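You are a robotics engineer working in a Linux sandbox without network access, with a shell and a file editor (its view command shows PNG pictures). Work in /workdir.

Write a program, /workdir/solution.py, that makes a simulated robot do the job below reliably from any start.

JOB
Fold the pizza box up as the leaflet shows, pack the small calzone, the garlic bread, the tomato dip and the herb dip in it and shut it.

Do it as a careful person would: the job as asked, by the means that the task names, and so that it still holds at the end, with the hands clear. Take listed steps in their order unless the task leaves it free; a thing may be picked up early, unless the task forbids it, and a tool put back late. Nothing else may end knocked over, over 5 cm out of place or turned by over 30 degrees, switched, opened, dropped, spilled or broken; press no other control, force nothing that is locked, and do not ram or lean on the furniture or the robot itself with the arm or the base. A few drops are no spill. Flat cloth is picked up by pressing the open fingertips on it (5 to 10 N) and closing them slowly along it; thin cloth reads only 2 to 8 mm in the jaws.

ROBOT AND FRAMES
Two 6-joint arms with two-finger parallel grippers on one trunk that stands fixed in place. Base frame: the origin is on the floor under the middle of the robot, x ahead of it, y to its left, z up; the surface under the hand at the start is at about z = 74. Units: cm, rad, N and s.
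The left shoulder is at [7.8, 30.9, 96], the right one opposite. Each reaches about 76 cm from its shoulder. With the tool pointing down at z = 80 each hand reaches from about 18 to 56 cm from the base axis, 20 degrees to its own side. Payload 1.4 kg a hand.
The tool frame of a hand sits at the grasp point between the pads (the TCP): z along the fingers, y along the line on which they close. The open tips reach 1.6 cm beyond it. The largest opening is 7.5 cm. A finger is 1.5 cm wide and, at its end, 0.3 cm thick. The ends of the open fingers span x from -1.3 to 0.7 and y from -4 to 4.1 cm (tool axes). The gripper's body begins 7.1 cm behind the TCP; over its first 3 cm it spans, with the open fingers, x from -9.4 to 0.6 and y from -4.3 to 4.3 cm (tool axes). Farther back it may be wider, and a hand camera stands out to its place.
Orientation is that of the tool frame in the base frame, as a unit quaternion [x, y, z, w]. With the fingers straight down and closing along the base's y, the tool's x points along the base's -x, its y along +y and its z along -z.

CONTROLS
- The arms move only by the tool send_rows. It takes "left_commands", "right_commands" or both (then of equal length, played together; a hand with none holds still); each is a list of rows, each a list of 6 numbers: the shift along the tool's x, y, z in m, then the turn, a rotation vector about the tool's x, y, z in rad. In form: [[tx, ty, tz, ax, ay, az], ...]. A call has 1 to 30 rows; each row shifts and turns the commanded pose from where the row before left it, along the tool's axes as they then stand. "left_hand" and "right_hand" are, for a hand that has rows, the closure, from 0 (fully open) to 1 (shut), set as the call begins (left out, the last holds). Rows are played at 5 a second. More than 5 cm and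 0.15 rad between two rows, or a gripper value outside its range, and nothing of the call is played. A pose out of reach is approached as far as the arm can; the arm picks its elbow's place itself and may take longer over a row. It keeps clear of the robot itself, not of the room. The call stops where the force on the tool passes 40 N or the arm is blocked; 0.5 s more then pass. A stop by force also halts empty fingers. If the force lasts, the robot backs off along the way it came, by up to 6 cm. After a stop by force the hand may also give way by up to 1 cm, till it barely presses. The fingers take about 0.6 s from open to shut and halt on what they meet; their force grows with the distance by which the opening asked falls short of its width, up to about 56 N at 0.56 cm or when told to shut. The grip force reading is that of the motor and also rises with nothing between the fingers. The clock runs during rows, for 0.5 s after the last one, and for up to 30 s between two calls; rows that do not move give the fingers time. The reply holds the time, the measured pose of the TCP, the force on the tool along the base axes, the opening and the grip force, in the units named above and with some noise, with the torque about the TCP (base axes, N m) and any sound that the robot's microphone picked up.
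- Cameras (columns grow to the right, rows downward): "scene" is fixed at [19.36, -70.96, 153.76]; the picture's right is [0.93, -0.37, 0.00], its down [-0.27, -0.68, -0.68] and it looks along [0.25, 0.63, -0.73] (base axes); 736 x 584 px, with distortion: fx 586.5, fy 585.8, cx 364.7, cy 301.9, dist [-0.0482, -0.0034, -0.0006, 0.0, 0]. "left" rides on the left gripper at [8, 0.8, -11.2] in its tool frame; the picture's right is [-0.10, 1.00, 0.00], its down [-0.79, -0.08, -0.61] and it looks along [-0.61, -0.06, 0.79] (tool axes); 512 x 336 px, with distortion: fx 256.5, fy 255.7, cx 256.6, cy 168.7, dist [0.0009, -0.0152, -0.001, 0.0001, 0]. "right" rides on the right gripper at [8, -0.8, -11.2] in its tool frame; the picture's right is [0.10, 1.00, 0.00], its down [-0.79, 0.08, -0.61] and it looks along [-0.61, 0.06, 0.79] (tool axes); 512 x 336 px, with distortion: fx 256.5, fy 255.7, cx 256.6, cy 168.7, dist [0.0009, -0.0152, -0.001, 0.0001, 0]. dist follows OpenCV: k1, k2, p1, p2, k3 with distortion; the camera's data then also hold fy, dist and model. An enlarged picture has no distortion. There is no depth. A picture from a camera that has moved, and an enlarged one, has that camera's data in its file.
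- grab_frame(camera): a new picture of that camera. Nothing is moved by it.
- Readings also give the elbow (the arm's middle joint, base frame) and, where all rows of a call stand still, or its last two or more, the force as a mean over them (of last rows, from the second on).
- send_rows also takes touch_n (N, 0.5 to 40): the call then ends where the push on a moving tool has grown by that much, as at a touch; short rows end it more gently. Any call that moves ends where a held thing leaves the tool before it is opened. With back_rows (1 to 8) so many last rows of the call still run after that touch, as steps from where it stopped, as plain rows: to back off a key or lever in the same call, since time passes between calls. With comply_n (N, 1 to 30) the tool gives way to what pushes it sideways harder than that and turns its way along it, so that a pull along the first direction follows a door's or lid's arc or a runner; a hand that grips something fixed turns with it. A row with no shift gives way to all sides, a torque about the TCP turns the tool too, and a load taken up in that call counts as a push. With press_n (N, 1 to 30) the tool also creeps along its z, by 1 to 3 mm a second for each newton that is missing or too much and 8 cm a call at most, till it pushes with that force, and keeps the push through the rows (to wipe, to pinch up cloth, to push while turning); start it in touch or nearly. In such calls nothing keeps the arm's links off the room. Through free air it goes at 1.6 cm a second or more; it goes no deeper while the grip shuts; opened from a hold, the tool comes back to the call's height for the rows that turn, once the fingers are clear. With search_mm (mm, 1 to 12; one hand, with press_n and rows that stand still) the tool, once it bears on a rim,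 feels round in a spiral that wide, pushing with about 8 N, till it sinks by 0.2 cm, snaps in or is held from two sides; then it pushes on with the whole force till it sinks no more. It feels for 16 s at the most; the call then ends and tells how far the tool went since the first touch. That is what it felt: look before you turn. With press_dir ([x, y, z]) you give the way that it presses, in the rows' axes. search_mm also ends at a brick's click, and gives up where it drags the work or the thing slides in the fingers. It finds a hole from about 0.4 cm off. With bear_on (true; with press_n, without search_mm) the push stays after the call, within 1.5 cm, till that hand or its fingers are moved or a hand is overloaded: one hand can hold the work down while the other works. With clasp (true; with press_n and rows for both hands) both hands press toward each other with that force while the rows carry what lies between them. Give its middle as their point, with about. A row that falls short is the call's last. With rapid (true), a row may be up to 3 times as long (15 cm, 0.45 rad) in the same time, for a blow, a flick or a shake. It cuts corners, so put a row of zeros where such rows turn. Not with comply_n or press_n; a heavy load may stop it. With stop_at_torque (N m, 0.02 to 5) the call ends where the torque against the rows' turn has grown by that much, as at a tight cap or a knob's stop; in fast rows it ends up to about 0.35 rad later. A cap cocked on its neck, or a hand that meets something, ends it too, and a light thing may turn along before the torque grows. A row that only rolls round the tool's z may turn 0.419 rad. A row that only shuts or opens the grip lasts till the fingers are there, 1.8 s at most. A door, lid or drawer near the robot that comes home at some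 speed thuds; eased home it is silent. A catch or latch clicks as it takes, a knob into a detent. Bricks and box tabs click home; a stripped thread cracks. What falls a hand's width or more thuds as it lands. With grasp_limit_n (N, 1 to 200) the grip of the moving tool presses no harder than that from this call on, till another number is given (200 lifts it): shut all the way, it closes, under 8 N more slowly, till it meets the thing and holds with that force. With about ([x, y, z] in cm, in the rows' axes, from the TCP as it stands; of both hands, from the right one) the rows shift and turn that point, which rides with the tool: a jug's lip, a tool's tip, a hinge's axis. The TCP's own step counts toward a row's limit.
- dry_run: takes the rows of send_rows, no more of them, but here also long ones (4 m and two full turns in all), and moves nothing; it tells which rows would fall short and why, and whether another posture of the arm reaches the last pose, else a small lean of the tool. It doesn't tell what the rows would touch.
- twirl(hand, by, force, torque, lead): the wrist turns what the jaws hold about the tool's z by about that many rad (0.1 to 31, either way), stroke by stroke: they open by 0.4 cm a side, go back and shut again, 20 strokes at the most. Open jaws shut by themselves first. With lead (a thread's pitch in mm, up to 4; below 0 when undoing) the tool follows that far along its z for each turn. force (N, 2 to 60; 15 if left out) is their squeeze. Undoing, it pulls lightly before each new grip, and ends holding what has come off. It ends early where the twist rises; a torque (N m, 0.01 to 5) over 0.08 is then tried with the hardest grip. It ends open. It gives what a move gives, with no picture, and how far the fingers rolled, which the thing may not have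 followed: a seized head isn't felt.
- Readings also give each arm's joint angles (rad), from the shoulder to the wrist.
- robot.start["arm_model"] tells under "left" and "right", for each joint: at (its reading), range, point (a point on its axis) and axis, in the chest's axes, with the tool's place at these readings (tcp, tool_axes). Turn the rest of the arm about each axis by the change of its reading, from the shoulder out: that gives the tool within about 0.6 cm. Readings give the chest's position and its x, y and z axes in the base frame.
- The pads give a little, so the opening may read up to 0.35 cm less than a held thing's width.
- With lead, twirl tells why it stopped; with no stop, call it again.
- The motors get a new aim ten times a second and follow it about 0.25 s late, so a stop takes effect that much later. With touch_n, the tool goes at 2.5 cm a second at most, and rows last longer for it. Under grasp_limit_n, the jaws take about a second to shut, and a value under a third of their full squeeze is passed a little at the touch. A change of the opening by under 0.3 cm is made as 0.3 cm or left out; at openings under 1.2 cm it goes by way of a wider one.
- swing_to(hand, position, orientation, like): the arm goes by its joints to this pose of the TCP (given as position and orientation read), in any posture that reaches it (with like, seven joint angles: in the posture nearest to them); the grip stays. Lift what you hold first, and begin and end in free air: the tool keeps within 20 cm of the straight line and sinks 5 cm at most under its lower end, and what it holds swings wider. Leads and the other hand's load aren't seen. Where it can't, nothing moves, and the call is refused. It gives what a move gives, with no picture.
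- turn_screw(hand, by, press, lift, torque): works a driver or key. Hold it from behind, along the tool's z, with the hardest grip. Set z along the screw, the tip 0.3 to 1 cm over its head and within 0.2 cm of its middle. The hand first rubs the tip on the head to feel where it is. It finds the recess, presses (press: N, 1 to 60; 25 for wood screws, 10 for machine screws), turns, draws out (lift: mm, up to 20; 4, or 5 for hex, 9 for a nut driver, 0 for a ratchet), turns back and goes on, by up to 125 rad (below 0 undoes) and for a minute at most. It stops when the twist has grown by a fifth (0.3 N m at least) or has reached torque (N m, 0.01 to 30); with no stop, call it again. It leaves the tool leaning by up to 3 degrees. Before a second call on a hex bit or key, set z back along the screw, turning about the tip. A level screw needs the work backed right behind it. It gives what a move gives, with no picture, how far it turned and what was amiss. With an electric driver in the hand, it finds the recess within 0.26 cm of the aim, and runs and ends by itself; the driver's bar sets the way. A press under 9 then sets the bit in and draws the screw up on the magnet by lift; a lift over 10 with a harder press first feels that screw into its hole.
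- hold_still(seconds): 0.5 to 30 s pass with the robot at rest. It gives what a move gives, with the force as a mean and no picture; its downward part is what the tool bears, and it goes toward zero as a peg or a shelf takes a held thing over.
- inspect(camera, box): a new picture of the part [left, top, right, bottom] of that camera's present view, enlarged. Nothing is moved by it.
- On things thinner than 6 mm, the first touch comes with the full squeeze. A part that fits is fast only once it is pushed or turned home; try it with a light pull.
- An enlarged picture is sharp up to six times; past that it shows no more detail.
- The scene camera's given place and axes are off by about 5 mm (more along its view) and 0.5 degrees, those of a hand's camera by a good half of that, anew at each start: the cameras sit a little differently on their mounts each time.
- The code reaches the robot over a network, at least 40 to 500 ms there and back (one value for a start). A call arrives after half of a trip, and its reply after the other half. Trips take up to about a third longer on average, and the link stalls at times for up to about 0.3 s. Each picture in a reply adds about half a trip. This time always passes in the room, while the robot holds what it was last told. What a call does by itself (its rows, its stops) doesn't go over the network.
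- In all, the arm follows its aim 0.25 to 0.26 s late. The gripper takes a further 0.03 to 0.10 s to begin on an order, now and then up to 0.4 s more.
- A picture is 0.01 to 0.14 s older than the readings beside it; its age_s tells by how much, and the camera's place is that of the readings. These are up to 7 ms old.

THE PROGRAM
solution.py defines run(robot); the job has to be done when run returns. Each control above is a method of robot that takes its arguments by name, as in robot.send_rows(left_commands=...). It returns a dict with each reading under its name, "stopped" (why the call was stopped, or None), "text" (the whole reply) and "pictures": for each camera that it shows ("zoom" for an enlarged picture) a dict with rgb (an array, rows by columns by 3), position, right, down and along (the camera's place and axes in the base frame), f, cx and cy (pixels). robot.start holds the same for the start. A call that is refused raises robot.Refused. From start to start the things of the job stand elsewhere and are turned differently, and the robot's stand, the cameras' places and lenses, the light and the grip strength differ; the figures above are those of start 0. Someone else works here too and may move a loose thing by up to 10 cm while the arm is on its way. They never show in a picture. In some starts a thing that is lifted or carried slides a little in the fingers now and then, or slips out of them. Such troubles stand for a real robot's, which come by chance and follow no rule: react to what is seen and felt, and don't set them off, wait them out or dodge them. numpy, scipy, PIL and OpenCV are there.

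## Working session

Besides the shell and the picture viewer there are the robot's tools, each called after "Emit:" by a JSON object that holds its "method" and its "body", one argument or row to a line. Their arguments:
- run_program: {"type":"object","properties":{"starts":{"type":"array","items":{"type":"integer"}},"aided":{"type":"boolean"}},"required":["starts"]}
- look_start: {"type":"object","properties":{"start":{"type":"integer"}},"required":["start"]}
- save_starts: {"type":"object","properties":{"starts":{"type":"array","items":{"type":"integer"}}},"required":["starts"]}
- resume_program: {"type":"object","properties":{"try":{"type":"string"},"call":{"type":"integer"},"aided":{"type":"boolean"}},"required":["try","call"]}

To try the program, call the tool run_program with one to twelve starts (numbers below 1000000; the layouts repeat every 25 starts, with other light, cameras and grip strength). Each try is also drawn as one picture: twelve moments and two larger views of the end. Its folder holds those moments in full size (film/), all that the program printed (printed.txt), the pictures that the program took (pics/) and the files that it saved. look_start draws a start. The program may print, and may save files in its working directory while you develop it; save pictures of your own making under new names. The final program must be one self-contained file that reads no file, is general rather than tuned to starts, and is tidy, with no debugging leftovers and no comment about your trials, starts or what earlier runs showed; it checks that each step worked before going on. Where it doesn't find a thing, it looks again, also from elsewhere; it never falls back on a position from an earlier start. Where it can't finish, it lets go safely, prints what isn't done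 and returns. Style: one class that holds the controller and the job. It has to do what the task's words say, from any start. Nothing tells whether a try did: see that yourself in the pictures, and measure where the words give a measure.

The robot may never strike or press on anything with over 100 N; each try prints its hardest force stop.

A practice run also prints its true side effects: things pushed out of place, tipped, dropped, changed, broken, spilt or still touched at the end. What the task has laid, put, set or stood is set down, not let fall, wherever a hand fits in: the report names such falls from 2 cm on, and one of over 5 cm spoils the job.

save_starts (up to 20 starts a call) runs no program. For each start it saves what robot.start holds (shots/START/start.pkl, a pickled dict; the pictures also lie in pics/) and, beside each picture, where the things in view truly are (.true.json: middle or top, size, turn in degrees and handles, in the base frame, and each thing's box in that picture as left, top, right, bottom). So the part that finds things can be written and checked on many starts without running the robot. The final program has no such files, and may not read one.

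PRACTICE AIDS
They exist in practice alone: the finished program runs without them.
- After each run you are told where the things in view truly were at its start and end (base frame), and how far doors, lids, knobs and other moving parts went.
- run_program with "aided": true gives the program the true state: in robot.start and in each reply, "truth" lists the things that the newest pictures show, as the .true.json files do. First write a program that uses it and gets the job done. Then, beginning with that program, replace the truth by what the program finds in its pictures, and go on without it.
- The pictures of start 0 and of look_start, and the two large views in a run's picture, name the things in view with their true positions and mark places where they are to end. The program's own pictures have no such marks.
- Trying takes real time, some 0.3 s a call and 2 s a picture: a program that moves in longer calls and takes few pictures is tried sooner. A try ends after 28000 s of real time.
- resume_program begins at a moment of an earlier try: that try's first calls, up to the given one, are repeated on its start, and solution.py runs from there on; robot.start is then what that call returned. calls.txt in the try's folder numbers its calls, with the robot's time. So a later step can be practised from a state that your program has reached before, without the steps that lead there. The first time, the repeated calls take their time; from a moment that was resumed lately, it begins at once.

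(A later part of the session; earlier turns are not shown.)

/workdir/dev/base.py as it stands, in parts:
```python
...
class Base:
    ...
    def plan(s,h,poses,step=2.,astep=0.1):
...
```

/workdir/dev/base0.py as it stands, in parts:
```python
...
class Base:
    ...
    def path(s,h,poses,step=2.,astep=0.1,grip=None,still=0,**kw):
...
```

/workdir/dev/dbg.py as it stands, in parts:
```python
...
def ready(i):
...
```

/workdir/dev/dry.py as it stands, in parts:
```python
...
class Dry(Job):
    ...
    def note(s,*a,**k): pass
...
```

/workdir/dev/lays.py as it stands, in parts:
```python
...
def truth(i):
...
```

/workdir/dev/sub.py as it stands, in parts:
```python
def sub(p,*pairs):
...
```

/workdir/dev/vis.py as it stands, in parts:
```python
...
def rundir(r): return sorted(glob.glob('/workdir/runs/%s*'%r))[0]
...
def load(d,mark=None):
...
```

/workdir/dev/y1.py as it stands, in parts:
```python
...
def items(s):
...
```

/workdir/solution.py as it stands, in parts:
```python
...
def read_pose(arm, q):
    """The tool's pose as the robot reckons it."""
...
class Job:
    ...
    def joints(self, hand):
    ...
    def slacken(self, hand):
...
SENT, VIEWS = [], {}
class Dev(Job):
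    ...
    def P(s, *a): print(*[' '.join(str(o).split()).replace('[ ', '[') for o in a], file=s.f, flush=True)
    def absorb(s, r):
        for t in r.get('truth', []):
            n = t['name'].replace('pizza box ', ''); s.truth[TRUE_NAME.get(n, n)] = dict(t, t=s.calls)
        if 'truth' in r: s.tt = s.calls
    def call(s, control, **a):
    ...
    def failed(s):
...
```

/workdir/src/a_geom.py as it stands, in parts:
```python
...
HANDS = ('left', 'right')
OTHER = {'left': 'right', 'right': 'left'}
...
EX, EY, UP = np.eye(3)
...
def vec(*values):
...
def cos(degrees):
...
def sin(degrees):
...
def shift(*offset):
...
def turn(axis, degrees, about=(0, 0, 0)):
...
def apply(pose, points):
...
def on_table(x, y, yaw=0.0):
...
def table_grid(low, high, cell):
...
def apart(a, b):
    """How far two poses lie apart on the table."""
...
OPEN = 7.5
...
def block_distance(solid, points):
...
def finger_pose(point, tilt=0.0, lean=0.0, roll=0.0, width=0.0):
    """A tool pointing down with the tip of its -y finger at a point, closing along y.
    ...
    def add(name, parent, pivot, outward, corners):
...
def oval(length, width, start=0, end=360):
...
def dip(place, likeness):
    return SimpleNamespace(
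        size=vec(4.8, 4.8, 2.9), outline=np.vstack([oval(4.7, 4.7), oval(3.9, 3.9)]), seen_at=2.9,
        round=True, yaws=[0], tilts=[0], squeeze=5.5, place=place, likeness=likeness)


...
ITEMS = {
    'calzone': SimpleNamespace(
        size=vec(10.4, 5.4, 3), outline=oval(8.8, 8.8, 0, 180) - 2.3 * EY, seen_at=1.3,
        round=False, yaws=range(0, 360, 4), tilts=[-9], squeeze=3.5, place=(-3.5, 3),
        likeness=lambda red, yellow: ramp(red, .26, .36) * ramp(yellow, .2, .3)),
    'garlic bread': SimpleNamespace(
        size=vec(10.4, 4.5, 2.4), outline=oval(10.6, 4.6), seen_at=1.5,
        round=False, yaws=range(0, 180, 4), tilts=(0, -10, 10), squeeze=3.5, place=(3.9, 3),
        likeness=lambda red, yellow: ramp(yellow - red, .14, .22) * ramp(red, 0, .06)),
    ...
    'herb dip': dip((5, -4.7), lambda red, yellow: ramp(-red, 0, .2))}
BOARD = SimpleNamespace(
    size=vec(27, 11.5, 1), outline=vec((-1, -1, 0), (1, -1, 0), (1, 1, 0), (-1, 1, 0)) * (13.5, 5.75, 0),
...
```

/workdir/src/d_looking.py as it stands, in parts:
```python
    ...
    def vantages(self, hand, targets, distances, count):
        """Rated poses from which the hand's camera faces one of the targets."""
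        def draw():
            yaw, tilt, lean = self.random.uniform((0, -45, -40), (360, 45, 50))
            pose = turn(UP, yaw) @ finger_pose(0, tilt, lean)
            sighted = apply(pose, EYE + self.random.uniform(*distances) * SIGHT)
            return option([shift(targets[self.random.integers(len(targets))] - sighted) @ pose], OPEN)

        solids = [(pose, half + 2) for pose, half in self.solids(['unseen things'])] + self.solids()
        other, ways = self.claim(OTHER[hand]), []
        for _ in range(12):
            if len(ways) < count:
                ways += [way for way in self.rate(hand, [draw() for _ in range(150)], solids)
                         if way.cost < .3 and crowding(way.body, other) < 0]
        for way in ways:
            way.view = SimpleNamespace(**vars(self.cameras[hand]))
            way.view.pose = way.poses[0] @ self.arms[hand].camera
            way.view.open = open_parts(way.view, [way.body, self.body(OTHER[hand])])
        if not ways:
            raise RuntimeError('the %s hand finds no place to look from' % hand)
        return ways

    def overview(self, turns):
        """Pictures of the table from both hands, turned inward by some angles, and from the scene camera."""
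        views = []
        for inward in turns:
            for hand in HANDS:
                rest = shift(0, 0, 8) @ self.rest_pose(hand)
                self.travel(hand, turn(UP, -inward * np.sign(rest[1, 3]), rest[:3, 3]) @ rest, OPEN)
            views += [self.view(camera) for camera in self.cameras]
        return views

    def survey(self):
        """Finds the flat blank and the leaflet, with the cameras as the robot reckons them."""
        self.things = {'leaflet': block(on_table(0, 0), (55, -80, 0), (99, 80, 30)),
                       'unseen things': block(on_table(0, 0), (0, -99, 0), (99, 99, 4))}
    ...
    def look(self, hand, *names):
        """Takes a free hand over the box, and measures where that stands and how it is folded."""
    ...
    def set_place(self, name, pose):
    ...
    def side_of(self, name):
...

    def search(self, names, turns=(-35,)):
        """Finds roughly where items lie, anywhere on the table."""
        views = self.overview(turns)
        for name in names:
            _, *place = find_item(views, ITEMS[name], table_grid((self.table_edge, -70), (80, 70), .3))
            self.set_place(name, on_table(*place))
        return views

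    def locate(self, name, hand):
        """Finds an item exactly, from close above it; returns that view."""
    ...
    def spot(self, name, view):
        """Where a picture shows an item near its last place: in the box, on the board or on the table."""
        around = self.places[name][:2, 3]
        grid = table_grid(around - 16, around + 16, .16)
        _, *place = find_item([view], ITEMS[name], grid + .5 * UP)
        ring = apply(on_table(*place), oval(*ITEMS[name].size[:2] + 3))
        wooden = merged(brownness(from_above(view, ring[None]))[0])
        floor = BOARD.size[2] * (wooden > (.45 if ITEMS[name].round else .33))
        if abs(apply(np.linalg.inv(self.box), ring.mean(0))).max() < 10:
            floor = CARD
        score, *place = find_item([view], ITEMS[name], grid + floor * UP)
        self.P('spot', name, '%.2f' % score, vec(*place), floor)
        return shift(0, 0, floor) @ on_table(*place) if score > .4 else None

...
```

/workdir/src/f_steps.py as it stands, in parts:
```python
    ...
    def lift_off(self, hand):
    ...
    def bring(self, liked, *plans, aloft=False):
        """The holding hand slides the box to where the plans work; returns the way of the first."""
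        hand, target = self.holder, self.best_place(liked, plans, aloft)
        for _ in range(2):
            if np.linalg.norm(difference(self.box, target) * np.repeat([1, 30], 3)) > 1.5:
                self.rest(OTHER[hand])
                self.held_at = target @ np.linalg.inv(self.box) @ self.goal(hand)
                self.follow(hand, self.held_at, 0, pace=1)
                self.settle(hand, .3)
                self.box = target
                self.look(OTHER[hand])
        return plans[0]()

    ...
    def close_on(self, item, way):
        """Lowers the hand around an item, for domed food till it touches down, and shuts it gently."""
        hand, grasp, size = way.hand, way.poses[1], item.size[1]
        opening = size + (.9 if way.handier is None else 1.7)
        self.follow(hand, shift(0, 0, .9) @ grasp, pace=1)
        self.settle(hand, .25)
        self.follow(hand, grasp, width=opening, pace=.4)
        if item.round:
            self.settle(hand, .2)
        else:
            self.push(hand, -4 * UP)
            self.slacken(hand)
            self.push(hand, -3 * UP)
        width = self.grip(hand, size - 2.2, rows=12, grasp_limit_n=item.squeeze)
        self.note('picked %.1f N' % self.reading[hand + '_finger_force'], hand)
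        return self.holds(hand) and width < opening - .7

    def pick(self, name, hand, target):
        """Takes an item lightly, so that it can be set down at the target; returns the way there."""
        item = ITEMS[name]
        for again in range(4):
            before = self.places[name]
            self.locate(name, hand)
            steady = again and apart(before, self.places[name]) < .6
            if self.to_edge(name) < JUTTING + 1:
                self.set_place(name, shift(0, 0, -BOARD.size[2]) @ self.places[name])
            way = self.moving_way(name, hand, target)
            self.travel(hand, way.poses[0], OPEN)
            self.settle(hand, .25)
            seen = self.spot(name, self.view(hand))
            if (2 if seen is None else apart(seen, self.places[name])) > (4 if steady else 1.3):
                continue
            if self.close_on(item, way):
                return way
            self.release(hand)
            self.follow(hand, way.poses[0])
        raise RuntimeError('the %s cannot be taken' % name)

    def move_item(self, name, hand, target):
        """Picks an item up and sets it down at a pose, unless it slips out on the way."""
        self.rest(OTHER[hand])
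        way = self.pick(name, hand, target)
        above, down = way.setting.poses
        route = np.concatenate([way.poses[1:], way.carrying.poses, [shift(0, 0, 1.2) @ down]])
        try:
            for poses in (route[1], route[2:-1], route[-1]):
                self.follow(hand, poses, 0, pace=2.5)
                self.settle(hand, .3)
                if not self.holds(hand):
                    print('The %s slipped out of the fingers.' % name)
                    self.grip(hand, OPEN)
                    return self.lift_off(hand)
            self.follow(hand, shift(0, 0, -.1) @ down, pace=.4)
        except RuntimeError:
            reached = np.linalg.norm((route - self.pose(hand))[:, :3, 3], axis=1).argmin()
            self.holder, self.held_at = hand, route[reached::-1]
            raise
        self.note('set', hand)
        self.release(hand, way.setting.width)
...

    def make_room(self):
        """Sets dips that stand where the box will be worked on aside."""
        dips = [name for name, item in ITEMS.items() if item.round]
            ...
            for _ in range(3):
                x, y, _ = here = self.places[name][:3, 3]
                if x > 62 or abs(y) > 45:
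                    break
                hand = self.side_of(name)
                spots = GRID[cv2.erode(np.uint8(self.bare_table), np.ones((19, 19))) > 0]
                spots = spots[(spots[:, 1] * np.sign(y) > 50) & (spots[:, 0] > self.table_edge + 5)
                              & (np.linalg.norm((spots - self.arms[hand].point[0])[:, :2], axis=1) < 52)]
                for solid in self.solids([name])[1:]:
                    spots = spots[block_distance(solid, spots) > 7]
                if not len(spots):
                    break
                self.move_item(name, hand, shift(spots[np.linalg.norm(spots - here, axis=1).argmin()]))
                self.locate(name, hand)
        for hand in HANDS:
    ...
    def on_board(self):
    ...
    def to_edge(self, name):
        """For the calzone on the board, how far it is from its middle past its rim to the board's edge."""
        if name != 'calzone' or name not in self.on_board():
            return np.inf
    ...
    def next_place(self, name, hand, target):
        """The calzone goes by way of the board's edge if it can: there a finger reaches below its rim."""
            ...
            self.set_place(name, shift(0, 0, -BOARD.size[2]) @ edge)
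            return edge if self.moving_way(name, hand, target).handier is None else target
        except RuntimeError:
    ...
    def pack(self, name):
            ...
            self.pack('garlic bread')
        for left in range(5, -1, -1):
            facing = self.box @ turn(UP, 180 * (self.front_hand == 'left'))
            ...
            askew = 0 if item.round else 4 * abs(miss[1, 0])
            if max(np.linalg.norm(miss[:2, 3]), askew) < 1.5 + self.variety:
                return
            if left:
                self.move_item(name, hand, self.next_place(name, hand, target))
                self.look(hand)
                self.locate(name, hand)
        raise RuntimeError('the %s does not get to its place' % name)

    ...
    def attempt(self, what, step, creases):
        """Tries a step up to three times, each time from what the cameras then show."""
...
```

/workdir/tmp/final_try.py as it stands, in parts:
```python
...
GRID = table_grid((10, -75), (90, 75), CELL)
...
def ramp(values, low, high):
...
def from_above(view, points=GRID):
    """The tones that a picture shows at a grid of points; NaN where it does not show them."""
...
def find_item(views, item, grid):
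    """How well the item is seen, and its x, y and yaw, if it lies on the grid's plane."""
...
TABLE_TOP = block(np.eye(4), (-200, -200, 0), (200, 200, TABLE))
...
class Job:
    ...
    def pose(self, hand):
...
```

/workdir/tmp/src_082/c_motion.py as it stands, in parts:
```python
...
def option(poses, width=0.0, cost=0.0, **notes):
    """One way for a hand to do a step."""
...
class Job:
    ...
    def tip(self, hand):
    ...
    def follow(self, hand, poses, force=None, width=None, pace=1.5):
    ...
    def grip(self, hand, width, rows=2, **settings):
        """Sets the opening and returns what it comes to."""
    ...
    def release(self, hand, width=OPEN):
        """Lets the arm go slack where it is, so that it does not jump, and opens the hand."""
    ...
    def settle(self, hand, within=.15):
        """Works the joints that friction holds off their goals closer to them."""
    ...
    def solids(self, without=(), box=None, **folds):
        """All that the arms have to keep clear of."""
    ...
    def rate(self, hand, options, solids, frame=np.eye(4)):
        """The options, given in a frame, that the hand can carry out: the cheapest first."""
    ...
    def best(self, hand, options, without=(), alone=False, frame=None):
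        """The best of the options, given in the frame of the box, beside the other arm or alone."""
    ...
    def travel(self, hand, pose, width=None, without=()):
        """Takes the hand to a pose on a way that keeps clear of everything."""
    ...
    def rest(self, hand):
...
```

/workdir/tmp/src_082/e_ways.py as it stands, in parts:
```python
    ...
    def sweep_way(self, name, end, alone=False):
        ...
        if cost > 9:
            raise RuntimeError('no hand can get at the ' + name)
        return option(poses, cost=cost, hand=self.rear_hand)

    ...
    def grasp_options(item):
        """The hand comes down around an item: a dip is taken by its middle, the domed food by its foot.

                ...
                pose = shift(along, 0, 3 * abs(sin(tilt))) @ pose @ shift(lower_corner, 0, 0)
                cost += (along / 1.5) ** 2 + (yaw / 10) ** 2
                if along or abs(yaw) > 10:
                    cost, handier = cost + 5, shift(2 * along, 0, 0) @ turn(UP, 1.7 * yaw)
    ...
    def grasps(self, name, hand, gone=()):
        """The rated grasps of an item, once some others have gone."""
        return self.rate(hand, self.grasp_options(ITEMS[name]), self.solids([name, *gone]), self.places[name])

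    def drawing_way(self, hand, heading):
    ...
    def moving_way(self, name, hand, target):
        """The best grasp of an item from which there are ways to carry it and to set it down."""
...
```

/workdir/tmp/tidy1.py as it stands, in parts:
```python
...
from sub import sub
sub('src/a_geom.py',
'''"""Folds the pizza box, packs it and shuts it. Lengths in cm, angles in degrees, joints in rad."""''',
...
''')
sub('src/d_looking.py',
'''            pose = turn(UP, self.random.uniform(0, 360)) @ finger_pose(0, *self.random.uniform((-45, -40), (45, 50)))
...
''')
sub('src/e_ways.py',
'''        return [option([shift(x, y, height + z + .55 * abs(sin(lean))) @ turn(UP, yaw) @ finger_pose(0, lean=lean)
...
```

```bash
cd /workdir; export OMP_NUM_THREADS=1; sed -n '/^def best_places/,/^def /p' src/b_vision.py | head -32; grep -n "tones" src/*.py | head -12; sed -n '/def steps/,/def attempt/p' src/f_steps.py; sed -n '/^def run/,$p' dev/dev.py; sed -n '/def view/,/def [a-z]/p' dev/dev.py | head -14; cat dev/drypack.py
```

```text
def best_places(evidence, grid, polygons, yaws, rim):
    """For each yaw, where on the grid a shape holds most evidence and a rim around it least."""
    cell = grid[1, 0, 0] - grid[0, 0, 0]
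    half = int((max(np.linalg.norm(polygon, axis=1).max() for polygon in polygons) + rim) / cell) + 1
    places = []
    for yaw in yaws:
        mask = np.zeros((2 * half + 1,) * 2, np.float32)
        for polygon in polygons:
            corners = apply(turn(UP, yaw), polygon)[:, 1::-1] / cell + half
            cv2.fillPoly(mask, [np.int32(16 * corners)], 1, shift=4)
        around = cv2.dilate(mask, np.ones((3, 3)), iterations=round(rim / cell)) - mask
        scores = cv2.filter2D(np.float32(evidence), -1, mask / mask.sum() - around / around.sum())
        x, y, _ = grid[np.unravel_index(scores.argmax(), scores.shape)]
        places.append((scores.max(), x, y, yaw))
    return sorted(places, reverse=True)


def brownness(tones):
src/b_vision.py:4:GREY = np.float32([0, .08, .04])  # the table's tones, to which each camera's colours are set
src/b_vision.py:21:def tones_of(picture):
src/b_vision.py:174:    tones = np.array([sample(view.tones, line + k * unit(edges.lengthwise)[:, None]) for k in (-2.5, 0, 2.5)])
src/b_vision.py:175:    falls = (tones[:, :, 1:-3, :2] - tones[:, :, 3:-1, :2]) * (1, 1.5)
src/b_vision.py:180:    clear, brown = sample(view.open, line), tones.mean(0)[..., 1]
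src/b_vision.py:228:    """The tones that a picture shows at a grid of points; NaN where it does not show them."""
src/b_vision.py:230:    return np.where(sample(view.open, pixels)[..., None], sample(view.tones, pixels), np.nan)
src/b_vision.py:254:def brownness(tones):
src/b_vision.py:255:    return ramp(tones[..., 1], .2, .42)
src/b_vision.py:271:        tones = from_above(view, grid + item.seen_at * UP)
src/b_vision.py:272:        maps.append(item.likeness(tones[..., 2], tones[..., 1] - tones[..., 2]))
src/b_vision.py:288:    for tones in map(from_above, views):
    def steps(self):
        """What is to be done, how, and which creases that may leave at any angle."""
        return [('find the box', self.calibrate, None),
                ('find the food', self.find_things, None),
                ('make room', self.make_room, None),
                ('crease the sides', self.start_sides, ('front', *SIDES)),
                ('fold the sides and front ears', self.raise_sides, ('front', *SIDES, *FRONT[3:])),
                ('fold the back ears in', self.fold_back_ears, ('front', *BACK_EARS)),
                ('roll the front wall', self.roll_front, FRONT[:3]),
                ('square the back ears', self.set_back_ears, BACK_EARS),
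                ('raise the lid and fold its wings in', self.fold_wings, LID),
                ('fold the flap in', self.fold_flap, LID[:3]),
                *[('pack the ' + name, functools.partial(self.pack, name), ()) for name in ITEMS],
                ('shut the box', self.shut, LID[:3])]

    def attempt(self, what, step, creases):
def run(robot):
    s = Dev(robot)
    try:
        for what, step, creases in s.steps():
            name = step.args[0].split()[0] if hasattr(step, 'args') else step.__name__
            if name not in s.done:
                if not s.attempt(what, step, creases): break
                s.mark(name)
            if name == LAST: break
    except Exception:
        s.failed(); s.P('CRASH')
    finally:
        for n, o in (('views', VIEWS), ('sent', SENT), ('marks', s.marks), ('pics', s.pics)): pickle.dump(o, open(n + '.pkl', 'wb'))
    def view(s, *a, **k):
        v = Job.view(s, *a, **k); VIEWS[s.calls] = {k: x for k, x in vars(v).items() if k not in ('tones', 'open')}
        VIEWS[s.calls].update(open=np.packbits(v.open), cast=s.casts[v.camera] + np.float32(0)); v.call = s.calls
        return v
def run(robot):
I=list(map(int,sys.argv[1:])) if 'sys' in dir() else None
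import sys;I=list(map(int,sys.argv[1:]));sys.argv=sys.argv[:1]
exec(open('/workdir/dev/dbg.py').read())
for i in I:
    t=time.time();s=ready(i)
    for n in ITEMS:
        try: s.pack(n)
        except RuntimeError as e: s.out.append('FAIL %s %s'%(n,list(frames())[-2:]))
    print(i,*s.out,'%.0fs'%(time.time()-t))
```

```bash
cd /workdir; export OMP_NUM_THREADS=1; sed -n 21,30p src/b_vision.py; cat dev/dbg.py | head -30; grep -n "def load\|def get_view\|unpackbits" -r dev/*.py tmp/*.py | head -5
```

```text
def tones_of(picture):
    """Logarithms of brightness, of red over blue and of red over green."""
    red, green, blue = cv2.split(np.log(cv2.GaussianBlur(np.float32(picture['rgb']), (0, 0), .8) + 12))
    return cv2.merge([green, red - blue, red - green])


def project(view, points):
    local = (points - view.pose[:3, 3]) @ view.pose[:3, :3]
    flat = np.where(local[..., 2:] > 1, local[..., :2] / local[..., 2:].clip(1), 9).clip(-9, 9)
    square = np.square(flat).sum(-1, keepdims=True).clip(max=2)
exec(open('/workdir/dev/dry.py').read())
import sys
def go(i):
    s=make(i)
    try:
        for w,st,_ in s.steps(): st()
    except Exception:
        tb=sys.exc_info()[2];F={}
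        while tb: F[tb.tb_frame.f_code.co_name]=tb.tb_frame.f_locals;tb=tb.tb_next
        print(i,*s.out,list(F))
        return s,F
    print(i,*s.out);return s,{}
def ready(i):
    "a dry job with the box folded and ready to be packed"
    s=make(i);s.calibrate();s.find_things();s.make_room()
    x=43 if EDGE[i]>29 else 40
    s.box=on_table(x,-12,13) if s.front_hand=='right' else on_table(x,12,167)
    s.folds.update({n:90 for n in CREASES});s.folds.update(back=7,lid=21,flap=58);s.out=[]
    return s
def frames():
    tb=sys.exc_info()[2];F={}
    while tb: F[tb.tb_frame.f_code.co_name]=tb.tb_frame.f_locals;tb=tb.tb_next
    return F
dev/cam.py:25:def loadpic(f):
dev/vis.py:15:def load(d,mark=None):
dev/vis.py:22:            v.open=np.unpackbits(v.open)[:v.size[0]*v.size[1]].reshape(v.size);v.call,v.reading,v.truth=c,r,T;V.append(v)
```

```bash
cd /workdir; export OMP_NUM_THREADS=1; sed -n 1,26p dev/vis.py | cut -c1-220
```

```text
# offline helpers
import sys,glob,pickle,json,time
sys.path.insert(0,'/workdir/dev')
from mont import mont
exec(''.join(open(f).read() for f in sorted(glob.glob('/workdir/src/[a-y]_*.py'))))
np.set_printoptions(precision=2, suppress=True, linewidth=200)
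def rundir(r): return sorted(glob.glob('/workdir/runs/%s*'%r))[0]
def draw(view,rgb,state,cam=np.zeros(6),shape=None,k=1):
    v=SimpleNamespace(**{**vars(view),'pose':nudge(view.pose,cam)})
    e=in_sight(v,(shape or box_edges)(state,v.pose[:3,3]))
    im=rgb.copy(); im[view.open==0,2]=np.minimum(im[view.open==0,2],195)+60
    im=cv2.resize(im,None,fx=k,fy=k,interpolation=cv2.INTER_CUBIC)
    for p,b in zip(e.pixels,e.bare): cv2.circle(im,np.round((p+.5)*k-.5).astype(int).tolist(),1,(0,255,0) if b else (0,0,255),-1)
    return im
def load(d,mark=None):
    M=pickle.load(open(d+'/marks.pkl','rb'));J=Job.__new__(Job);J.P=print
    if M: J.__dict__.update(pickle.loads(M[mark or list(M)[-1]]))
    W=pickle.load(open(d+'/views.pkl','rb'));V=[]
    for c,p,r,T in pickle.load(open(d+'/pics.pkl','rb')):
        if c in W:
            v=SimpleNamespace(**W[c]);p=list(p.values())[0];v.rgb=p['rgb'];v.tones=tones_of(p)-v.cast
            v.open=np.unpackbits(v.open)[:v.size[0]*v.size[1]].reshape(v.size);v.call,v.reading,v.truth=c,r,T;V.append(v)
    return J,V
```

```bash
cd /workdir; export OMP_NUM_THREADS=1; cat > tmp/under.py <<'E'
exec(open('/workdir/dev/vis.py').read())
for r in ('082_start142','077_start109','077_start110'):
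    J,V=load(rundir(r)); rows={}
    for v in V:
        if v.camera not in HANDS: continue
        for n,t in v.truth.items():
            if n not in ('calzone','serving board','garlic bread'): continue
            c=np.array(t['centre']); up=n=='calzone' and t.get('tilt',0)>90
            if n=='serving board': pts=apply(shift(c)@turn(UP,t['yaw']),np.array([(x,y,.5) for x in(-12.5,12.5,0) for y in(-5,5)]))
            else: pts=c+oval(2,2)+1.2*UP
            if np.linalg.norm(c-v.pose[:3,3])>55: continue
            T=from_above(v,pts[None])[0]
            if np.isfinite(T).all(): rows.setdefault(n+'^'*up,[]).append(np.median(T,0))
    for n,a in rows.items():
        a=np.array(a); a=np.c_[a[:,0],a[:,2],a[:,1]-a[:,2]]
        print(r,n,len(a),'g,red,yellow',np.percentile(a,25,axis=0),np.median(a,0),np.percentile(a,75,axis=0))
    a=np.array([np.nanmedian(from_above(v,apply(J.box,oval(4,4))[None]),(0,1)) for v in V[-60:] if v.camera in HANDS]); a=np.c_[a[:,0],a[:,2],a[:,1]-a[:,2]]; print('  card',np.nanmedian(a,0))
E
python3 tmp/under.py 2>&1 | grep -v Warn | grep -v "a=np"
```

```text
082_start142 calzone 17 g,red,yellow [4.51 0.47 0.47] [4.54 0.47 0.48] [4.6  0.47 0.5 ]
082_start142 garlic bread 26 g,red,yellow [5.19 0.13 0.37] [5.25 0.14 0.38] [5.28 0.14 0.39]
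082_start142 serving board 5 g,red,yellow [5.11 0.04 0.04] [5.12 0.04 0.04] [5.16 0.04 0.04]
082_start142 calzone^ 13 g,red,yellow [4.82 0.26 0.46] [4.86 0.26 0.47] [4.89 0.26 0.47]
  card [4.69 0.22 0.29]
077_start109 calzone 20 g,red,yellow [4.49 0.45 0.51] [4.53 0.46 0.52] [4.58 0.48 0.55]
077_start109 garlic bread 29 g,red,yellow [5.07 0.13 0.39] [5.14 0.14 0.4 ] [5.29 0.14 0.4 ]
077_start109 serving board 1 g,red,yellow [5.05 0.04 0.05] [5.05 0.04 0.05] [5.05 0.04 0.05]
077_start109 calzone^ 7 g,red,yellow [5.1  0.22 0.46] [5.12 0.22 0.47] [5.14 0.22 0.47]
  card [4.78 0.21 0.29]
077_start110 calzone 14 g,red,yellow [4.38 0.36 0.38] [4.52 0.38 0.45] [4.57 0.46 0.51]
077_start110 garlic bread 28 g,red,yellow [4.98 0.12 0.36] [5.04 0.13 0.4 ] [5.09 0.14 0.42]
077_start110 serving board 3 g,red,yellow [4.83 0.05 0.06] [4.9  0.06 0.06] [4.9  0.07 0.07]
077_start110 calzone^ 3 g,red,yellow [4.49 0.25 0.43] [4.66 0.25 0.45] [4.78 0.25 0.46]
  card [4.65 0.22 0.31]
```

```bash
cd /workdir; sed -n '/    def send(/,/    def grip(/p' src/c_motion.py | head -110; sed -n '/^class Dev/,/def call/p' dev/dev.py | cut -c1-200
```

```text
    def send(self, aims, **settings):
        """Sends the arms through these joint aims, with the fingers at their set widths."""
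        count = np.arange(max(map(len, aims.values())))
        aims = {hand: rows.take(count, 0, mode='clip') for hand, rows in aims.items()}
        poses = {hand: np.concatenate([[arm.command], read_pose(
            arm, np.clip(aims[hand], arm.low + .003, arm.high - .003))])
            for hand, arm in self.arms.items() if hand in aims}
        steps = {hand: np.linalg.inv(p[:-1]) @ p[1:] for hand, p in poses.items()}
        parts = np.max([np.maximum(np.linalg.norm(s[:, :3, 3], axis=1) / 4.9,
                                   np.linalg.norm(rotvec_of(s), axis=1) / .148)
                        for s in steps.values()], 0).astype(int) + 1
        rows = {hand: [np.r_[apply(spin(-w * k / n), step[:3, 3]) / 100, w] / n
                       for step, w, n in zip(s, rotvec_of(s), parts) for k in range(n)]
                for hand, s in steps.items()}
        for first in range(0, parts.sum(), 30):
            batch = {hand + '_commands': np.array(r[first:first + 30]).tolist()
                     for hand, r in rows.items()}
            if 'fall short' in self.call('dry_run', **batch)['text']:
                self.break_off(aims, 'a move is out of reach')
            grips = {hand + '_hand': 1 - self.arms[hand].width / OPEN for hand in aims}
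            reply = self.call('send_rows', **batch, **grips, **settings)
            for hand, arm in self.arms.items():
                for row in rows.get(hand, [])[first:first + 30]:
                    arm.command = arm.command @ shift(100 * row[:3]) @ spin(row[3:])
            self.heed_stop(reply)
            slip = re.search(r'row (\d+).*left the tool', reply['stopped'] or '')
            if slip:
                played = np.searchsorted(parts.cumsum(), first + int(slip[1]))
                return self.send({hand: aims[hand][played:] if hand in aims else self.staying(hand)
                                  for hand in HANDS}, **settings)
            if reply['stopped']:
                self.break_off(HANDS, 'a move was stopped')

    def wait(self, seconds):
        if self.heed_stop(self.call('hold_still', seconds=seconds)):
            self.break_off(HANDS, 'a hand was overloaded')

    def heed_stop(self, reply):
        """A stop makes the measured pose the commanded one."""
        for hand, arm in self.arms.items():
            if reply['stopped'] or hand + ' hand out of reach' in reply['text']:
                arm.command, arm.checks = read_pose(arm, self.joints(hand))[0], .3
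        return reply['stopped']

    def break_off(self, hands, why):
        """After a move that was not played out, goes on from where the arms are."""
        for hand in hands:
            self.slacken(hand)
        raise RuntimeError(why)

    def slacken(self, hand):
        arm = self.arms[hand]
        arm.goal, arm.contact = self.joints(hand), TIP * UP
        arm.lead, arm.force = np.zeros(6), np.zeros(3)

    def aims(self, hand, goals, forces):
        """Joint aims that lead the goals by the joints' friction and by the force to be given."""
        arm = self.arms[hand]
        if abs(goals[-1] - arm.goal).max() > .01:
            goals, forces = [*goals, goals[-1], goals[-1]], [*forces, forces[-1], forces[-1]]
        aims = []
        for goal, trailing in zip(goals, friction(arm, goals)):
            step, arm.goal = goal - arm.goal, goal
            arm.lead = np.clip(arm.lead + step / .002, -1, 1)
            arm.trim = arm.trim * np.exp(-abs(step) / .05) * (arm.trim * arm.lead > 0)
            aims.append(goal + arm.lead * trailing + arm.trim + DRAG * step)
        arm.force = forces[-1]
        return aims + strain(arm, goals, forces)

    def check_command(self, hand):
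        """A stop shifts the commanded pose unreported; in free air the joints show where it lies."""
        arm, q = self.arms[hand], self.joints(hand)
        arm.checks = min(arm.checks + 1, 12)
        shown = read_pose(arm, q + .9 * arm.lead * friction(arm, q))[0]
        arm.command = nudge(arm.command, difference(arm.command, shown) / arm.checks)

    def staying(self, hand, rows=1):
        arm = self.arms[hand]
        return self.aims(hand, [arm.goal] * rows, [arm.force] * rows)

    def course(self, hand, poses, force=None, width=None, pace=1.5):
        """Aims for straight lines through poses, pushing with one force or with one at each."""
        arm = self.arms[hand]
        poses = np.concatenate([[self.goal(hand)], np.reshape(poses, (-1, 4, 4))])
        forces = np.tile(arm.force, (len(poses), 1))
        if force is not None:
            forces[1:] = force
        if width is not None:
            arm.width = width
        way, pushes = [], []
        for k, step in enumerate(difference(poses[:-1], poses[1:])):
            change = forces[k + 1] - forces[k]
            size = max(np.linalg.norm(step * (1, 1, 1, 14, 14, 14)) / pace, abs(change).max() / 6)
            for share in np.linspace(0, 1, int(size) + 2)[1:]:
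                way.append(nudge(poses[k], step * share))
                pushes.append(forces[k] + change * share)
        return self.aims(hand, solve_true(arm, way), pushes)

    def follow(self, hand, poses, force=None, width=None, pace=1.5):
        self.send({hand: self.course(hand, poses, force, width, pace)})

    def together(self, ways):
        """Moves both hands in step, each through its own row of poses."""
        self.send({hand: self.aims(hand, solve_true(self.arms[hand], poses), np.zeros((len(poses), 3)))
                   for hand, poses in ways.items()})

    def push(self, hand, force):
        self.follow(hand, self.goal(hand), force)

    def grip(self, hand, width, rows=2, **settings):
class Dev(Job):
    def __init__(s, robot):
        s.f = open('log.txt', 'w'); s.pics = []; s.truth = {}; s.marks = {}; s.calls = 0; s.shown = {}; s.done = []; s.gauge = None; s.tt = -1
        if STATE and robot.start['time_s'] > 1:
            states = [pickle.loads(zlib.decompress(base64.b64decode(x))) for x in STATE]
            s.__dict__.update(min(states, key=lambda d: abs(d['reading']['time_s'] - robot.start['time_s']) / 100 + sum(abs(np.subtract(d['reading'][h + '_position'], robot.start[h + '_position'])).su
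        else:
            Job.__init__(s, robot); s.keys = set(robot.start); s.absorb(robot.start)
        s.t0 = time.time()
    def P(s, *a): print(*[' '.join(str(o).split()).replace('[ ', '[') for o in a], file=s.f, flush=True)
    def absorb(s, r):
        for t in r.get('truth', []):
            n = t['name'].replace('pizza box ', ''); s.truth[TRUE_NAME.get(n, n)] = dict(t, t=s.calls)
        if 'truth' in r: s.tt = s.calls
    def call(s, control, **a):
```

```bash
cd /workdir; export OMP_NUM_THREADS=1; cp -r src tmp/src_083; grep -n "self.places, \|self.places =\|board_drawn = \|board_drawn, " src/*.py; grep -n "ITEMS\[name\]" src/*.py | cut -c1-60; cat > tmp/edit18.py <<'E'
import sys; sys.path.insert(0,'/workdir/dev')
from sub import sub
sub('src/a_geom.py',
"        round=True, yaws=[0], tilts=[0], squeeze=5.5,", "        round=True, yaws=[0], taken_at=2.4, tilts=[0], squeeze=5.5,",
"round=False, yaws=range(0, 360, 4), tilts=[-9],", "round=False, yaws=range(0, 360, 4), taken_at=0, tilts=[-9],",
"round=False, yaws=range(0, 180, 4), tilts=(0,", "round=False, yaws=range(0, 180, 4), taken_at=0, tilts=(0,",
"BOARD = SimpleNamespace(", """UPTURNED = SimpleNamespace(**dict(
    vars(ITEMS['calzone']), outline=oval(10.4, 10.6, 0, 180) - 2.6 * EY, seen_at=2.8, taken_at=2.6, tilts=[0],
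    likeness=lambda red, yellow: ramp(yellow, .33, .42) * np.interp(red, (.14, .2, .32, .42), (0, 1, 1, 0))))
BOARD = SimpleNamespace(""")
sub('src/d_looking.py',
"    def search(self, names, turns=(-35,)):", '''    def recognise(self, name, views, grid):
        """How well an item is seen, and its x, y and yaw; a calzone that fell may lie upside down."""
        looks = [ITEMS[name], UPTURNED] if name == 'calzone' and name in self.fallen else [ITEMS[name]]
        found = [find_item(views, item, grid) for item in looks]
        self.items[name] = looks[found.index(max(found))]
        return max(found)

    def search(self, names, turns=(-35,)):''',
"find_item(views, ITEMS[name], table_grid(", "self.recognise(name, views, table_grid(",
"find_item([view], ITEMS[name], grid + .5 * UP)", "self.recognise(name, [view], grid + .5 * UP)",
"find_item([view], ITEMS[name], grid + floor * UP)", "self.recognise(name, [view], grid + floor * UP)",
"vec(*place), floor)", "vec(*place), floor, '^' * (self.items[name] is UPTURNED))")
sub('src/e_ways.py',
"a dip is taken by its middle, the domed food by its foot.", "a dip is taken by its middle, domed food by its foot.",
"""            if item.round:
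                depth = np.interp(abs(lean), (40, 48), (1.3, .5))
                pose = shift(0, 0, 2.4) @ pose @ shift(depth * .6 - .3, 0, depth)
""", """            if item.taken_at:
                depth = np.interp(abs(lean), (40, 48), (1.3, .5))
                pose = shift(along, 0, item.taken_at) @ pose @ shift(depth * .6 - .3, 0, depth)
""",
"""                cost += (along / 1.5) ** 2 + (yaw / 10) ** 2
""", """            if not item.round:
                cost += (along / 1.5) ** 2 + (yaw / 10) ** 2
""",
"""        return self.rate(hand, self.grasp_options(ITEMS[name]), self.solids([name, *gone]), self.places[name])
""", """        options = self.grasp_options(self.items[name])
        return self.rate(hand, options, self.solids([name, *gone]), self.places[name])
""",
"""        raise RuntimeError('no hand can get at the ' + name)
""" if False else """                return way
        raise RuntimeError('no hand can get at the ' + name)
""", '''                return way
        raise RuntimeError('no hand can get at the ' + name)

    def upending_way(self, hand, place):
        """The upturned calzone is taken by its rim, turned past upright and laid down over one end."""
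        options = []
        for first, last, side, roll in itertools.product((44, 50), (58, 64, 70), (0, 180), (0, 180)):
            angles = np.linspace(first + last, 165, 5)
            way = [(0, 7.6, first), (0, 2.6, first), (0, 6.5, first), (1, 6.5, 0), (3, 6.5, -last),
                   *zip(5.2 + 5.2 * cos(angles), 5.2 * sin(angles) + .3, np.linspace(-last, -35, 5)),
                   (0, 7, -35)]
            poses = [finger_pose(vec(x, 0, z), 0, lean, roll) @ shift(.4, 0, 1.2) for x, z, lean in way]
            options.append(option(turn(UP, side) @ poses, OPEN, (120 - first - last) / 4, handier=None))
        return self.best(hand, options, ['calzone'], frame=place)
''')
sub('src/c_motion.py',
"""            if slip:
""", """            if slip:
                self.lost_at = {hand: self.tip(hand) for hand in HANDS}
""")
sub('src/f_steps.py',
"""        if item.round:
            self.settle(hand, .2)""", """        if item.taken_at:
            self.settle(hand, .2)""",
'''    def pick(self, name, hand, target):
        """Takes an item lightly, so that it can be set down at the target; returns the way there."""
        item = ITEMS[name]
''', '''    def pick(self, name, hand, plan):
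        """Looks at an item and takes it lightly, on the way that the plan gives; returns that way."""
''',
"            way = self.moving_way(name, hand, target)\n            self.travel(", "            way = plan()\n            self.travel(",
"""            before = self.places[name]
            self.locate(name, hand)
            steady = again and apart(before, self.places[name]) < .6
""", """            before = self.places[name]
            self.locate(name, hand)
            item, steady = self.items[name], again and apart(before, self.places[name]) < .6
""",
"""        self.rest(OTHER[hand])
        way = self.pick(name, hand, target)
        above, down = way.setting.poses
""", """        self.rest(OTHER[hand])
        way = self.pick(name, hand, lambda: self.moving_way(name, hand, target))
        (above, down), self.lost_at = way.setting.poses, {hand: self.tip(hand)}
""",
"""                    self.grip(hand, OPEN)
                    return self.lift_off(hand)
""", """                    self.fallen.add(name)
                    self.set_place(name, on_table(*self.lost_at[hand][:2]))
                    self.grip(hand, OPEN)
                    return self.lift_off(hand)
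""",
'''    def make_room(self):
''', '''    def free_spots(self, name, hand):
        """Spots on the table where a hand has room to put an item: the nearest first."""
        spots = GRID[cv2.erode(np.uint8(self.bare_table), np.ones((19, 19))) > 0]
        spots = spots[(spots[:, 0] > self.table_edge + 5)
                      & (np.linalg.norm((spots - self.arms[hand].point[0])[:, :2], axis=1) < 52)]
        for solid in self.solids([name])[1:]:
            spots = spots[block_distance(solid, spots) > 7]
        return spots[np.linalg.norm(spots - self.places[name][:3, 3], axis=1).argsort()]

    def turn_over(self, name, hand):
        """Turns the calzone the right way up, or moves it to where there is room for that."""
        here = self.places[name]
        roomy = all(block_distance(solid, here[:3, 3] + 3 * UP) > 6 for solid in self.solids([name, 'board'])[1:])
        places = [on_table(x, y, yaw) for x, y, _ in self.free_spots(name, hand)[::60][:30]
                  for yaw in range(0, 360, 45)]
        for place in [here] * roomy + places:
            with contextlib.suppress(RuntimeError):
                if self.upending_way(hand, place).cost < 8 and (place is here or self.moving_way(name, hand, place)):
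                    break
        else:
            return False
        if place is not here:
            self.move_item(name, hand, place)
            return True
        way = self.pick(name, hand, lambda: self.upending_way(hand, self.places[name]))
        self.follow(hand, way.poses[2:5])
        self.settle(hand, .3)
        self.note('upended', hand, pic=True)
        self.follow(hand, way.poses[5:-1], pace=.6)
        self.note('laid', hand, pic=True)
        self.release(hand)
        self.follow(hand, way.poses[-1])
        return True

    def make_room(self):
''',
"""                x, y, _ = here = self.places[name][:3, 3]
""", """                x, y, _ = self.places[name][:3, 3]
""",
"""                spots = GRID[cv2.erode(np.uint8(self.bare_table), np.ones((19, 19))) > 0]
                spots = spots[(spots[:, 1] * np.sign(y) > 50) & (spots[:, 0] > self.table_edge + 5)
                              & (np.linalg.norm((spots - self.arms[hand].point[0])[:, :2], axis=1) < 52)]
                for solid in self.solids([name])[1:]:
                    spots = spots[block_distance(solid, spots) > 7]
                if not len(spots):
                    break
                self.move_item(name, hand, shift(spots[np.linalg.norm(spots - here, axis=1).argmin()]))
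""", """                spots = [spot for spot in self.free_spots(name, hand) if spot[1] * np.sign(y) > 50]
                if not spots:
                    break
                self.move_item(name, hand, shift(spots[0]))
""",
"        if name != 'calzone' or name not in self.on_board():", "        if self.items[name] is not ITEMS['calzone'] or name not in self.on_board():",
"            return edge if self.moving_way(name, hand, target).handier is None else target", "            return edge if self.moving_way(name, hand, target).cost < 3.5 else target",
"""            if max(np.linalg.norm(miss[:2, 3]), askew) < 1.5 + self.variety:
                return
            if left:
                self.move_item(name, hand, self.next_place(name, hand, target))
                self.look(hand)
                self.locate(name, hand)
""", """            if left > 1 and self.items[name] is UPTURNED and self.turn_over(name, hand):
                self.locate(name, hand)
            elif max(np.linalg.norm(miss[:2, 3]), askew) < 1.5 + self.variety:
                return
            elif left:
                self.move_item(name, hand, self.next_place(name, hand, target))
                self.look(hand)
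                self.locate(name, hand)
""", "for left in range(5, -1, -1):", "for left in range(7, -1, -1):")
E
python3 tmp/edit18.py; sed -n '/def __init__/,/def /p' src/c_motion.py; sed -n 1,60p dev/dry.py | cut -c1-180 | grep -n "def "
```

```text
src/c_motion.py:52:        self.things, self.places = {}, {}
src/c_motion.py:56:        self.clicks, self.pulls, self.board_drawn = 0, 0, 0
src/d_looking.py:216:            _, *place = find_item(views
src/d_looking.py:240:        _, *place = find_item([view], I
src/d_looking.py:241:        ring = apply(on_table(*place), 
src/d_looking.py:243:        floor = BOARD.size[2] * (wooden
src/d_looking.py:246:        score, *place = find_item([view
src/e_ways.py:299:        return self.rate(hand, self.grasp_
src/e_ways.py:314:        item, options = ITEMS[name], []
src/e_ways.py:325:        arm, size, shares = self.arms[hand
src/f_steps.py:556:        item = ITEMS[name]
src/f_steps.py:674:        hand, item = self.side_of(name), 
    def __init__(self, robot):
        self.robot = robot
        self.reading = robot.start
        self.cameras = {name: camera_of(picture) for name, picture in robot.start['pictures'].items()}
        self.arms = {}
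        chest = np.array(robot.start['chest position'])
        for hand in HANDS:
            arm = self.arms[hand] = arm_from(robot.start['arm_model'][hand], chest)
            arm.goal = self.joints(hand)
            arm.command, arm.checks = read_pose(arm, arm.goal)[0], 12
            arm.camera = np.linalg.inv(arm.command) @ self.cameras[hand].pose
            arm.lead, arm.trim, arm.force, arm.width = np.zeros(6), np.zeros(6), np.zeros(3), OPEN
        self.casts = dict.fromkeys(self.cameras, 0)
        self.scene_flaw = np.eye(4)
        self.box = None
        self.folds = dict.fromkeys(CREASES, 0.0)
        self.things, self.places = {}, {}
        self.bare_table, self.table_edge = None, None
        self.front_hand, self.rear_hand, self.near, self.far = None, None, None, None
        self.holder, self.held_at = None, None
        self.clicks, self.pulls, self.board_drawn = 0, 0, 0
        self.random, self.variety = np.random.default_rng(0), 0

    # ------------------------------------------------------------ moving

    def joints(self, hand):
9:    def P(s,*a):
13:    def note(s,*a,**k): pass
14:    def call(s,*a,**k): return {'stopped':None,'text':''}
15:    def send(s,aims,**k):
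19:    def look(s,hand,*names): s.rest(hand)
20:    def seat_tabs(s): s.clicks=2;Job.seat_tabs(s)
21:    def view(s,*a): pass
22:    def find_board(s,*a): pass
23:    def draw_board(s,h,d,l):
26:    def spot(s,name,v): return s.places[name]
27:    def locate(s,name,hand): s.vantages(hand,[s.places[name][:3,3]],(24,34),30)
28:    def move_item(s,*a):
30:    def calibrate(s):
35:    def find_things(s):
39:def make(i):
```

```bash
cd /workdir; export OMP_NUM_THREADS=1; python3 - <<'E'
import sys; sys.path.insert(0,'/workdir/dev')
from sub import sub
sub('src/c_motion.py',"        self.things, self.places = {}, {}\n","        self.things, self.places, self.items = {}, {}, dict(ITEMS)\n        self.fallen, self.lost_at = set(), {}\n")
E
sed -n 9,12p dev/dry.py | cut -c1-200; sed -n 28,29p dev/dry.py | cut -c1-200
cat > dev/dryflip.py <<'E'
import sys;I=list(map(int,sys.argv[1:]));sys.argv=sys.argv[:1]
exec(open('/workdir/dev/dbg.py').read())
for i in I:
    s=ready(i); h=s.side_of('calzone'); n='calzone'
    s.items[n]=UPTURNED
    sp=s.free_spots(n,h); print(i,len(sp))
    for x,y,_ in sp[::max(1,len(sp)//6)]:
        row=[]; t=time.time()
        for yaw in range(0,180,30):
            try: row.append('%.1f'%s.upending_way(h,on_table(x,y,yaw)).cost)
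            except RuntimeError: row.append('-')
        print('  ',x,y,*row,'%.1fs'%(time.time()-t))
E
python3 dev/dryflip.py 17 9 10
```

```text
    def P(s,*a):
        if a[0]=='place': s.out.append('%.0f,%.0f,%.0f:%s'%(*a[1],a[2][5:]))
        if a[0] in('brace',) or a[0][:4]=='hold': s.out.append(' '.join(str(np.round(x,1)) if not isinstance(x,str) else x for x in a))
        if a[0][:5]=='carry': s.out.append('%s[%s]z%.0f'%(a[1][:2]+a[0][5:],a[2],a[3].max()))
    def move_item(s,*a):
        s.item=True;r=Job.move_item(s,*a);s.item=False;return r
17 1905
   54.5 35.5 - - - - - - 0.1s
   54.0 29.0 - - - - - - 0.1s
   32.5 25.5 - - - - - - 0.1s
   38.0 62.0 - - - - - - 0.1s
   56.5 22.0 - - - - - - 0.1s
   40.0 68.0 - - - - - - 0.1s
   32.5 74.5 - - - - - - 0.1s
9 5130
   52.0 45.5 - - - - - - 0.1s
   46.0 56.5 - - - - - - 0.1s
   39.0 54.0 - - - - - - 0.1s
   34.5 37.0 - - - - - - 0.1s
   35.0 27.0 - - - - - - 0.1s
   33.0 23.5 - - - - - - 0.1s
10 3676
   55.0 31.0 - - - - - - 0.1s
   41.5 37.5 - - - - - - 0.1s
   48.5 20.5 - - - - - - 0.1s
   33.5 40.0 - - - - - - 0.1s
   31.5 47.5 - - - - - - 0.1s
   34.0 61.5 - - - - - - 0.1s
   31.5 74.5 - - - - - - 0.1s
```

```bash
cd /workdir; export OMP_NUM_THREADS=1; cat > tmp/leanmap.py <<'E'
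exec(open('/workdir/dev/dbg.py').read())
s=ready(9); h='left'
for x,y in((40,50),(52,45)):
  for z,depth in ((2.6,1.2),(2.6,.7),(5.1,1.2),(5.1,.7)):
    row=[]
    for yaw in range(0,360,45):
        o=[option([finger_pose(vec(0,0,z),0,l,0)@shift(depth*.6-.3,0,depth)],OPEN,0,l=l) for l in range(-90,91,2)]
        L=[w.l for w in s.rate(h,o,[TABLE_TOP],on_table(x,y,yaw)) if w.cost<4]
        row.append('%d:%d..%d'%(yaw,min(L),max(L)) if L else '-')
    print(x,y,z,depth,*row)
E
python3 tmp/leanmap.py; grep -n -A12 "^FINGER_BALLS" src/a_geom.py | cut -c1-150; grep -n -A3 "def tightness_cost\|^TOO_TIGHT" src/*.py | cut -c1-150
```

```text
40 50 2.6 1.2 0:-50..22 45:-50..20 90:-50..34 135:-26..36 - - 270:8..36 315:-50..36
40 50 2.6 0.7 0:-52..22 45:-52..18 90:-52..34 135:-26..36 - - 270:8..36 315:-52..36
40 50 5.1 1.2 0:-60..20 45:-60..18 90:-60..32 135:-26..50 - - 270:8..50 315:-60..48
40 50 5.1 0.7 0:-62..20 45:-62..16 90:-62..32 135:-26..50 - - 270:8..50 315:-62..46
52 45 2.6 1.2 0:-50..0 45:-50..2 90:-50..18 135:2..36 - - 270:-20..36 315:-50..10
52 45 2.6 0.7 0:-52..0 45:-52..0 90:-52..16 135:0..36 - - 270:-20..36 315:-52..10
52 45 5.1 1.2 0:-60..0 45:-60..0 90:-60..16 135:2..50 - - 270:-20..50 315:-60..10
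52 45 5.1 0.7 0:-62..0 45:-62..0 90:-62..14 135:0..50 - - 270:-20..50 315:-62..8
113:FINGER_BALLS = vec(
114-    (0, 1.3, .3), (0, .5, .35), (-1.2, .5, .35), (0, -.5, .4), (-1.2, -.5, .4), (-2.4, -.5, .4),
115-    (-.1, -1.8, .65), (-1.8, -1.8, .65), (-3.5, -1.8, .65),
116-    (-.3, -3.2, .95), (-2.2, -3.2, .95), (-4, -3.2, .95), (-5.7, -3.5, .95),
117-    (-.5, -5, 1.4), (-2.5, -5, 1.4), (-4.5, -5, 1.4), (-6.7, -4.7, 1.4), (-8.8, -4.8, 1.4))
118-PALM_BALLS = vec(
119-    *[(x, y, -7.5, 1.7) for x in (-8, -5.6, -3.2, -.8) for y in (-3, 0, 3)],
120-    *[(-4.4, 0, z, 3.1) for z in (-10.5, -13.5, -16.5)], (-8.3, 0, -10.5, 2),
121-    (1, 0, -11.7, 1), (3.3, 0, -11.7, 1), (5.6, 0, -11.7, 1), (8.6, 0, -11.7, 2.4))
122-
123-
124-def arm_from(model, chest):
125-    """The geometry of an arm from its entry in arm_model."""
src/c_motion.py:9:TOO_TIGHT = .75  # 0 is ample room or play, 1 is a touch or a joint at its end
src/c_motion.py-10-
src/c_motion.py-11-
src/c_motion.py-12-def option(poses, width=0.0, cost=0.0, **notes):
--
src/c_motion.py:17:def tightness_cost(tightness):
src/c_motion.py-18-    return 6 * np.maximum(tightness, 0) ** 2 + 30 * (tightness > TOO_TIGHT)
src/c_motion.py-19-
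src/c_motion.py-20-
```

```bash
cd /workdir; export OMP_NUM_THREADS=1; python3 - <<'E'
import re
s=open('src/e_ways.py').read()
i=s.index("    def upending_way")
s=s[:i]+'''    def upending_way(self, hand, place):
        """The upturned calzone is taken by its rim, stood on one end and laid down over that."""
        options = []
        for (first, last), side in itertools.product(((-48, 48), (-48, 36), (34, -58), (24, -58)), (0, 180)):
            way = [(0, 7.6, first), (0, 2.6, first), (0, 6.5, first), (2, 6.5, 0), (4.5, 6.5, last),
                   (4.5, 5.3, last), (3, 4.6, .9 * last), (1.5, 3.6, .8 * last), (0, 1.7, .55 * last),
                   (0, 7, .55 * last)]
            poses = [finger_pose(vec(x * np.sign(first), 0, z), 0, lean) for x, z, lean in way]
            options.append(option(turn(UP, side) @ poses @ shift(.4, 0, 1.2), OPEN,
                                  (96 - abs(first - last)) / 6, handier=None))
        return self.best(hand, options, ['calzone'], frame=place)
'''
open('src/e_ways.py','w').write(s)
E
python3 dev/dryflip.py 17 9 10; head -5 src/f_steps.py
```

```text
17 1905
   54.5 35.5 - - - 3.7 - - 0.0s
   54.0 29.0 - - - 1.6 - - 0.0s
   32.5 25.5 - - - - - - 0.1s
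   38.0 62.0 - - - - - - 0.0s
   56.5 22.0 - - - - - - 0.0s
   40.0 68.0 - - - - - - 0.0s
   32.5 74.5 - - - - - - 0.0s
9 5130
   52.0 45.5 - - - - - - 0.0s
   46.0 56.5 - - - - 2.1 - 0.0s
   39.0 54.0 - - - 5.4 1.3 3.3 0.0s
   34.5 37.0 - 3.7 1.8 - 1.3 2.1 0.1s
   35.0 27.0 - - - - - - 0.1s
   33.0 23.5 - - - - - - 0.1s
10 3676
   55.0 31.0 - - - 3.6 - - 0.0s
   41.5 37.5 - - 3.5 - 1.3 3.9 0.0s
   48.5 20.5 - - - - - - 0.0s
   33.5 40.0 - - 2.1 1.3 1.3 3.6 0.1s
   31.5 47.5 - - 3.3 1.3 2.6 1.3 0.1s
   34.0 61.5 - - - - 3.3 1.3 0.0s
   31.5 74.5 - - - - - - 0.0s

    # ------------------------------------------------------------ holding and sliding the box

    def press(self, way, newtons):
        self.travel(way.hand, way.poses[0], way.width)
```

```bash
cd /workdir; export OMP_NUM_THREADS=1; python3 - <<'E'
import sys; sys.path.insert(0,'/workdir/dev')
from sub import sub
sub('src/f_steps.py',"for yaw in range(0, 360, 45)]","for yaw in range(0, 360, 30)]", "cost < 8 and", "cost < 5 and")
E
cat > dev/x17.py <<'E'
def run(robot):
    s = Dev(robot); name = 'calzone'
    try:
        s.reading = robot.start; s.items, s.fallen, s.lost_at = dict(ITEMS), {name}, {}
        for h, arm in s.arms.items():
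            s.slacken(h); arm.width = OPEN
            arm.command, arm.checks = read_pose(arm, s.joints(h))[0], .3
        s.set_place(name, on_table(42, 36))
        s.look('left'); s.locate(name, 'left')
        s.attempt('pack', functools.partial(s.pack, name), ())
        s.P('end', s.truth[name])
    except Exception:
        s.failed(); s.P('CRASH')
    finally:
        for n, o in (('views', VIEWS), ('marks', s.marks), ('pics', s.pics)): pickle.dump(o, open(n + '.pkl', 'wb'))
E
python3 dev/build.py shut 082_start142 fold_flap; cat dev/x17.py >> solution.py
```

```text
082_start142 call 1030
```

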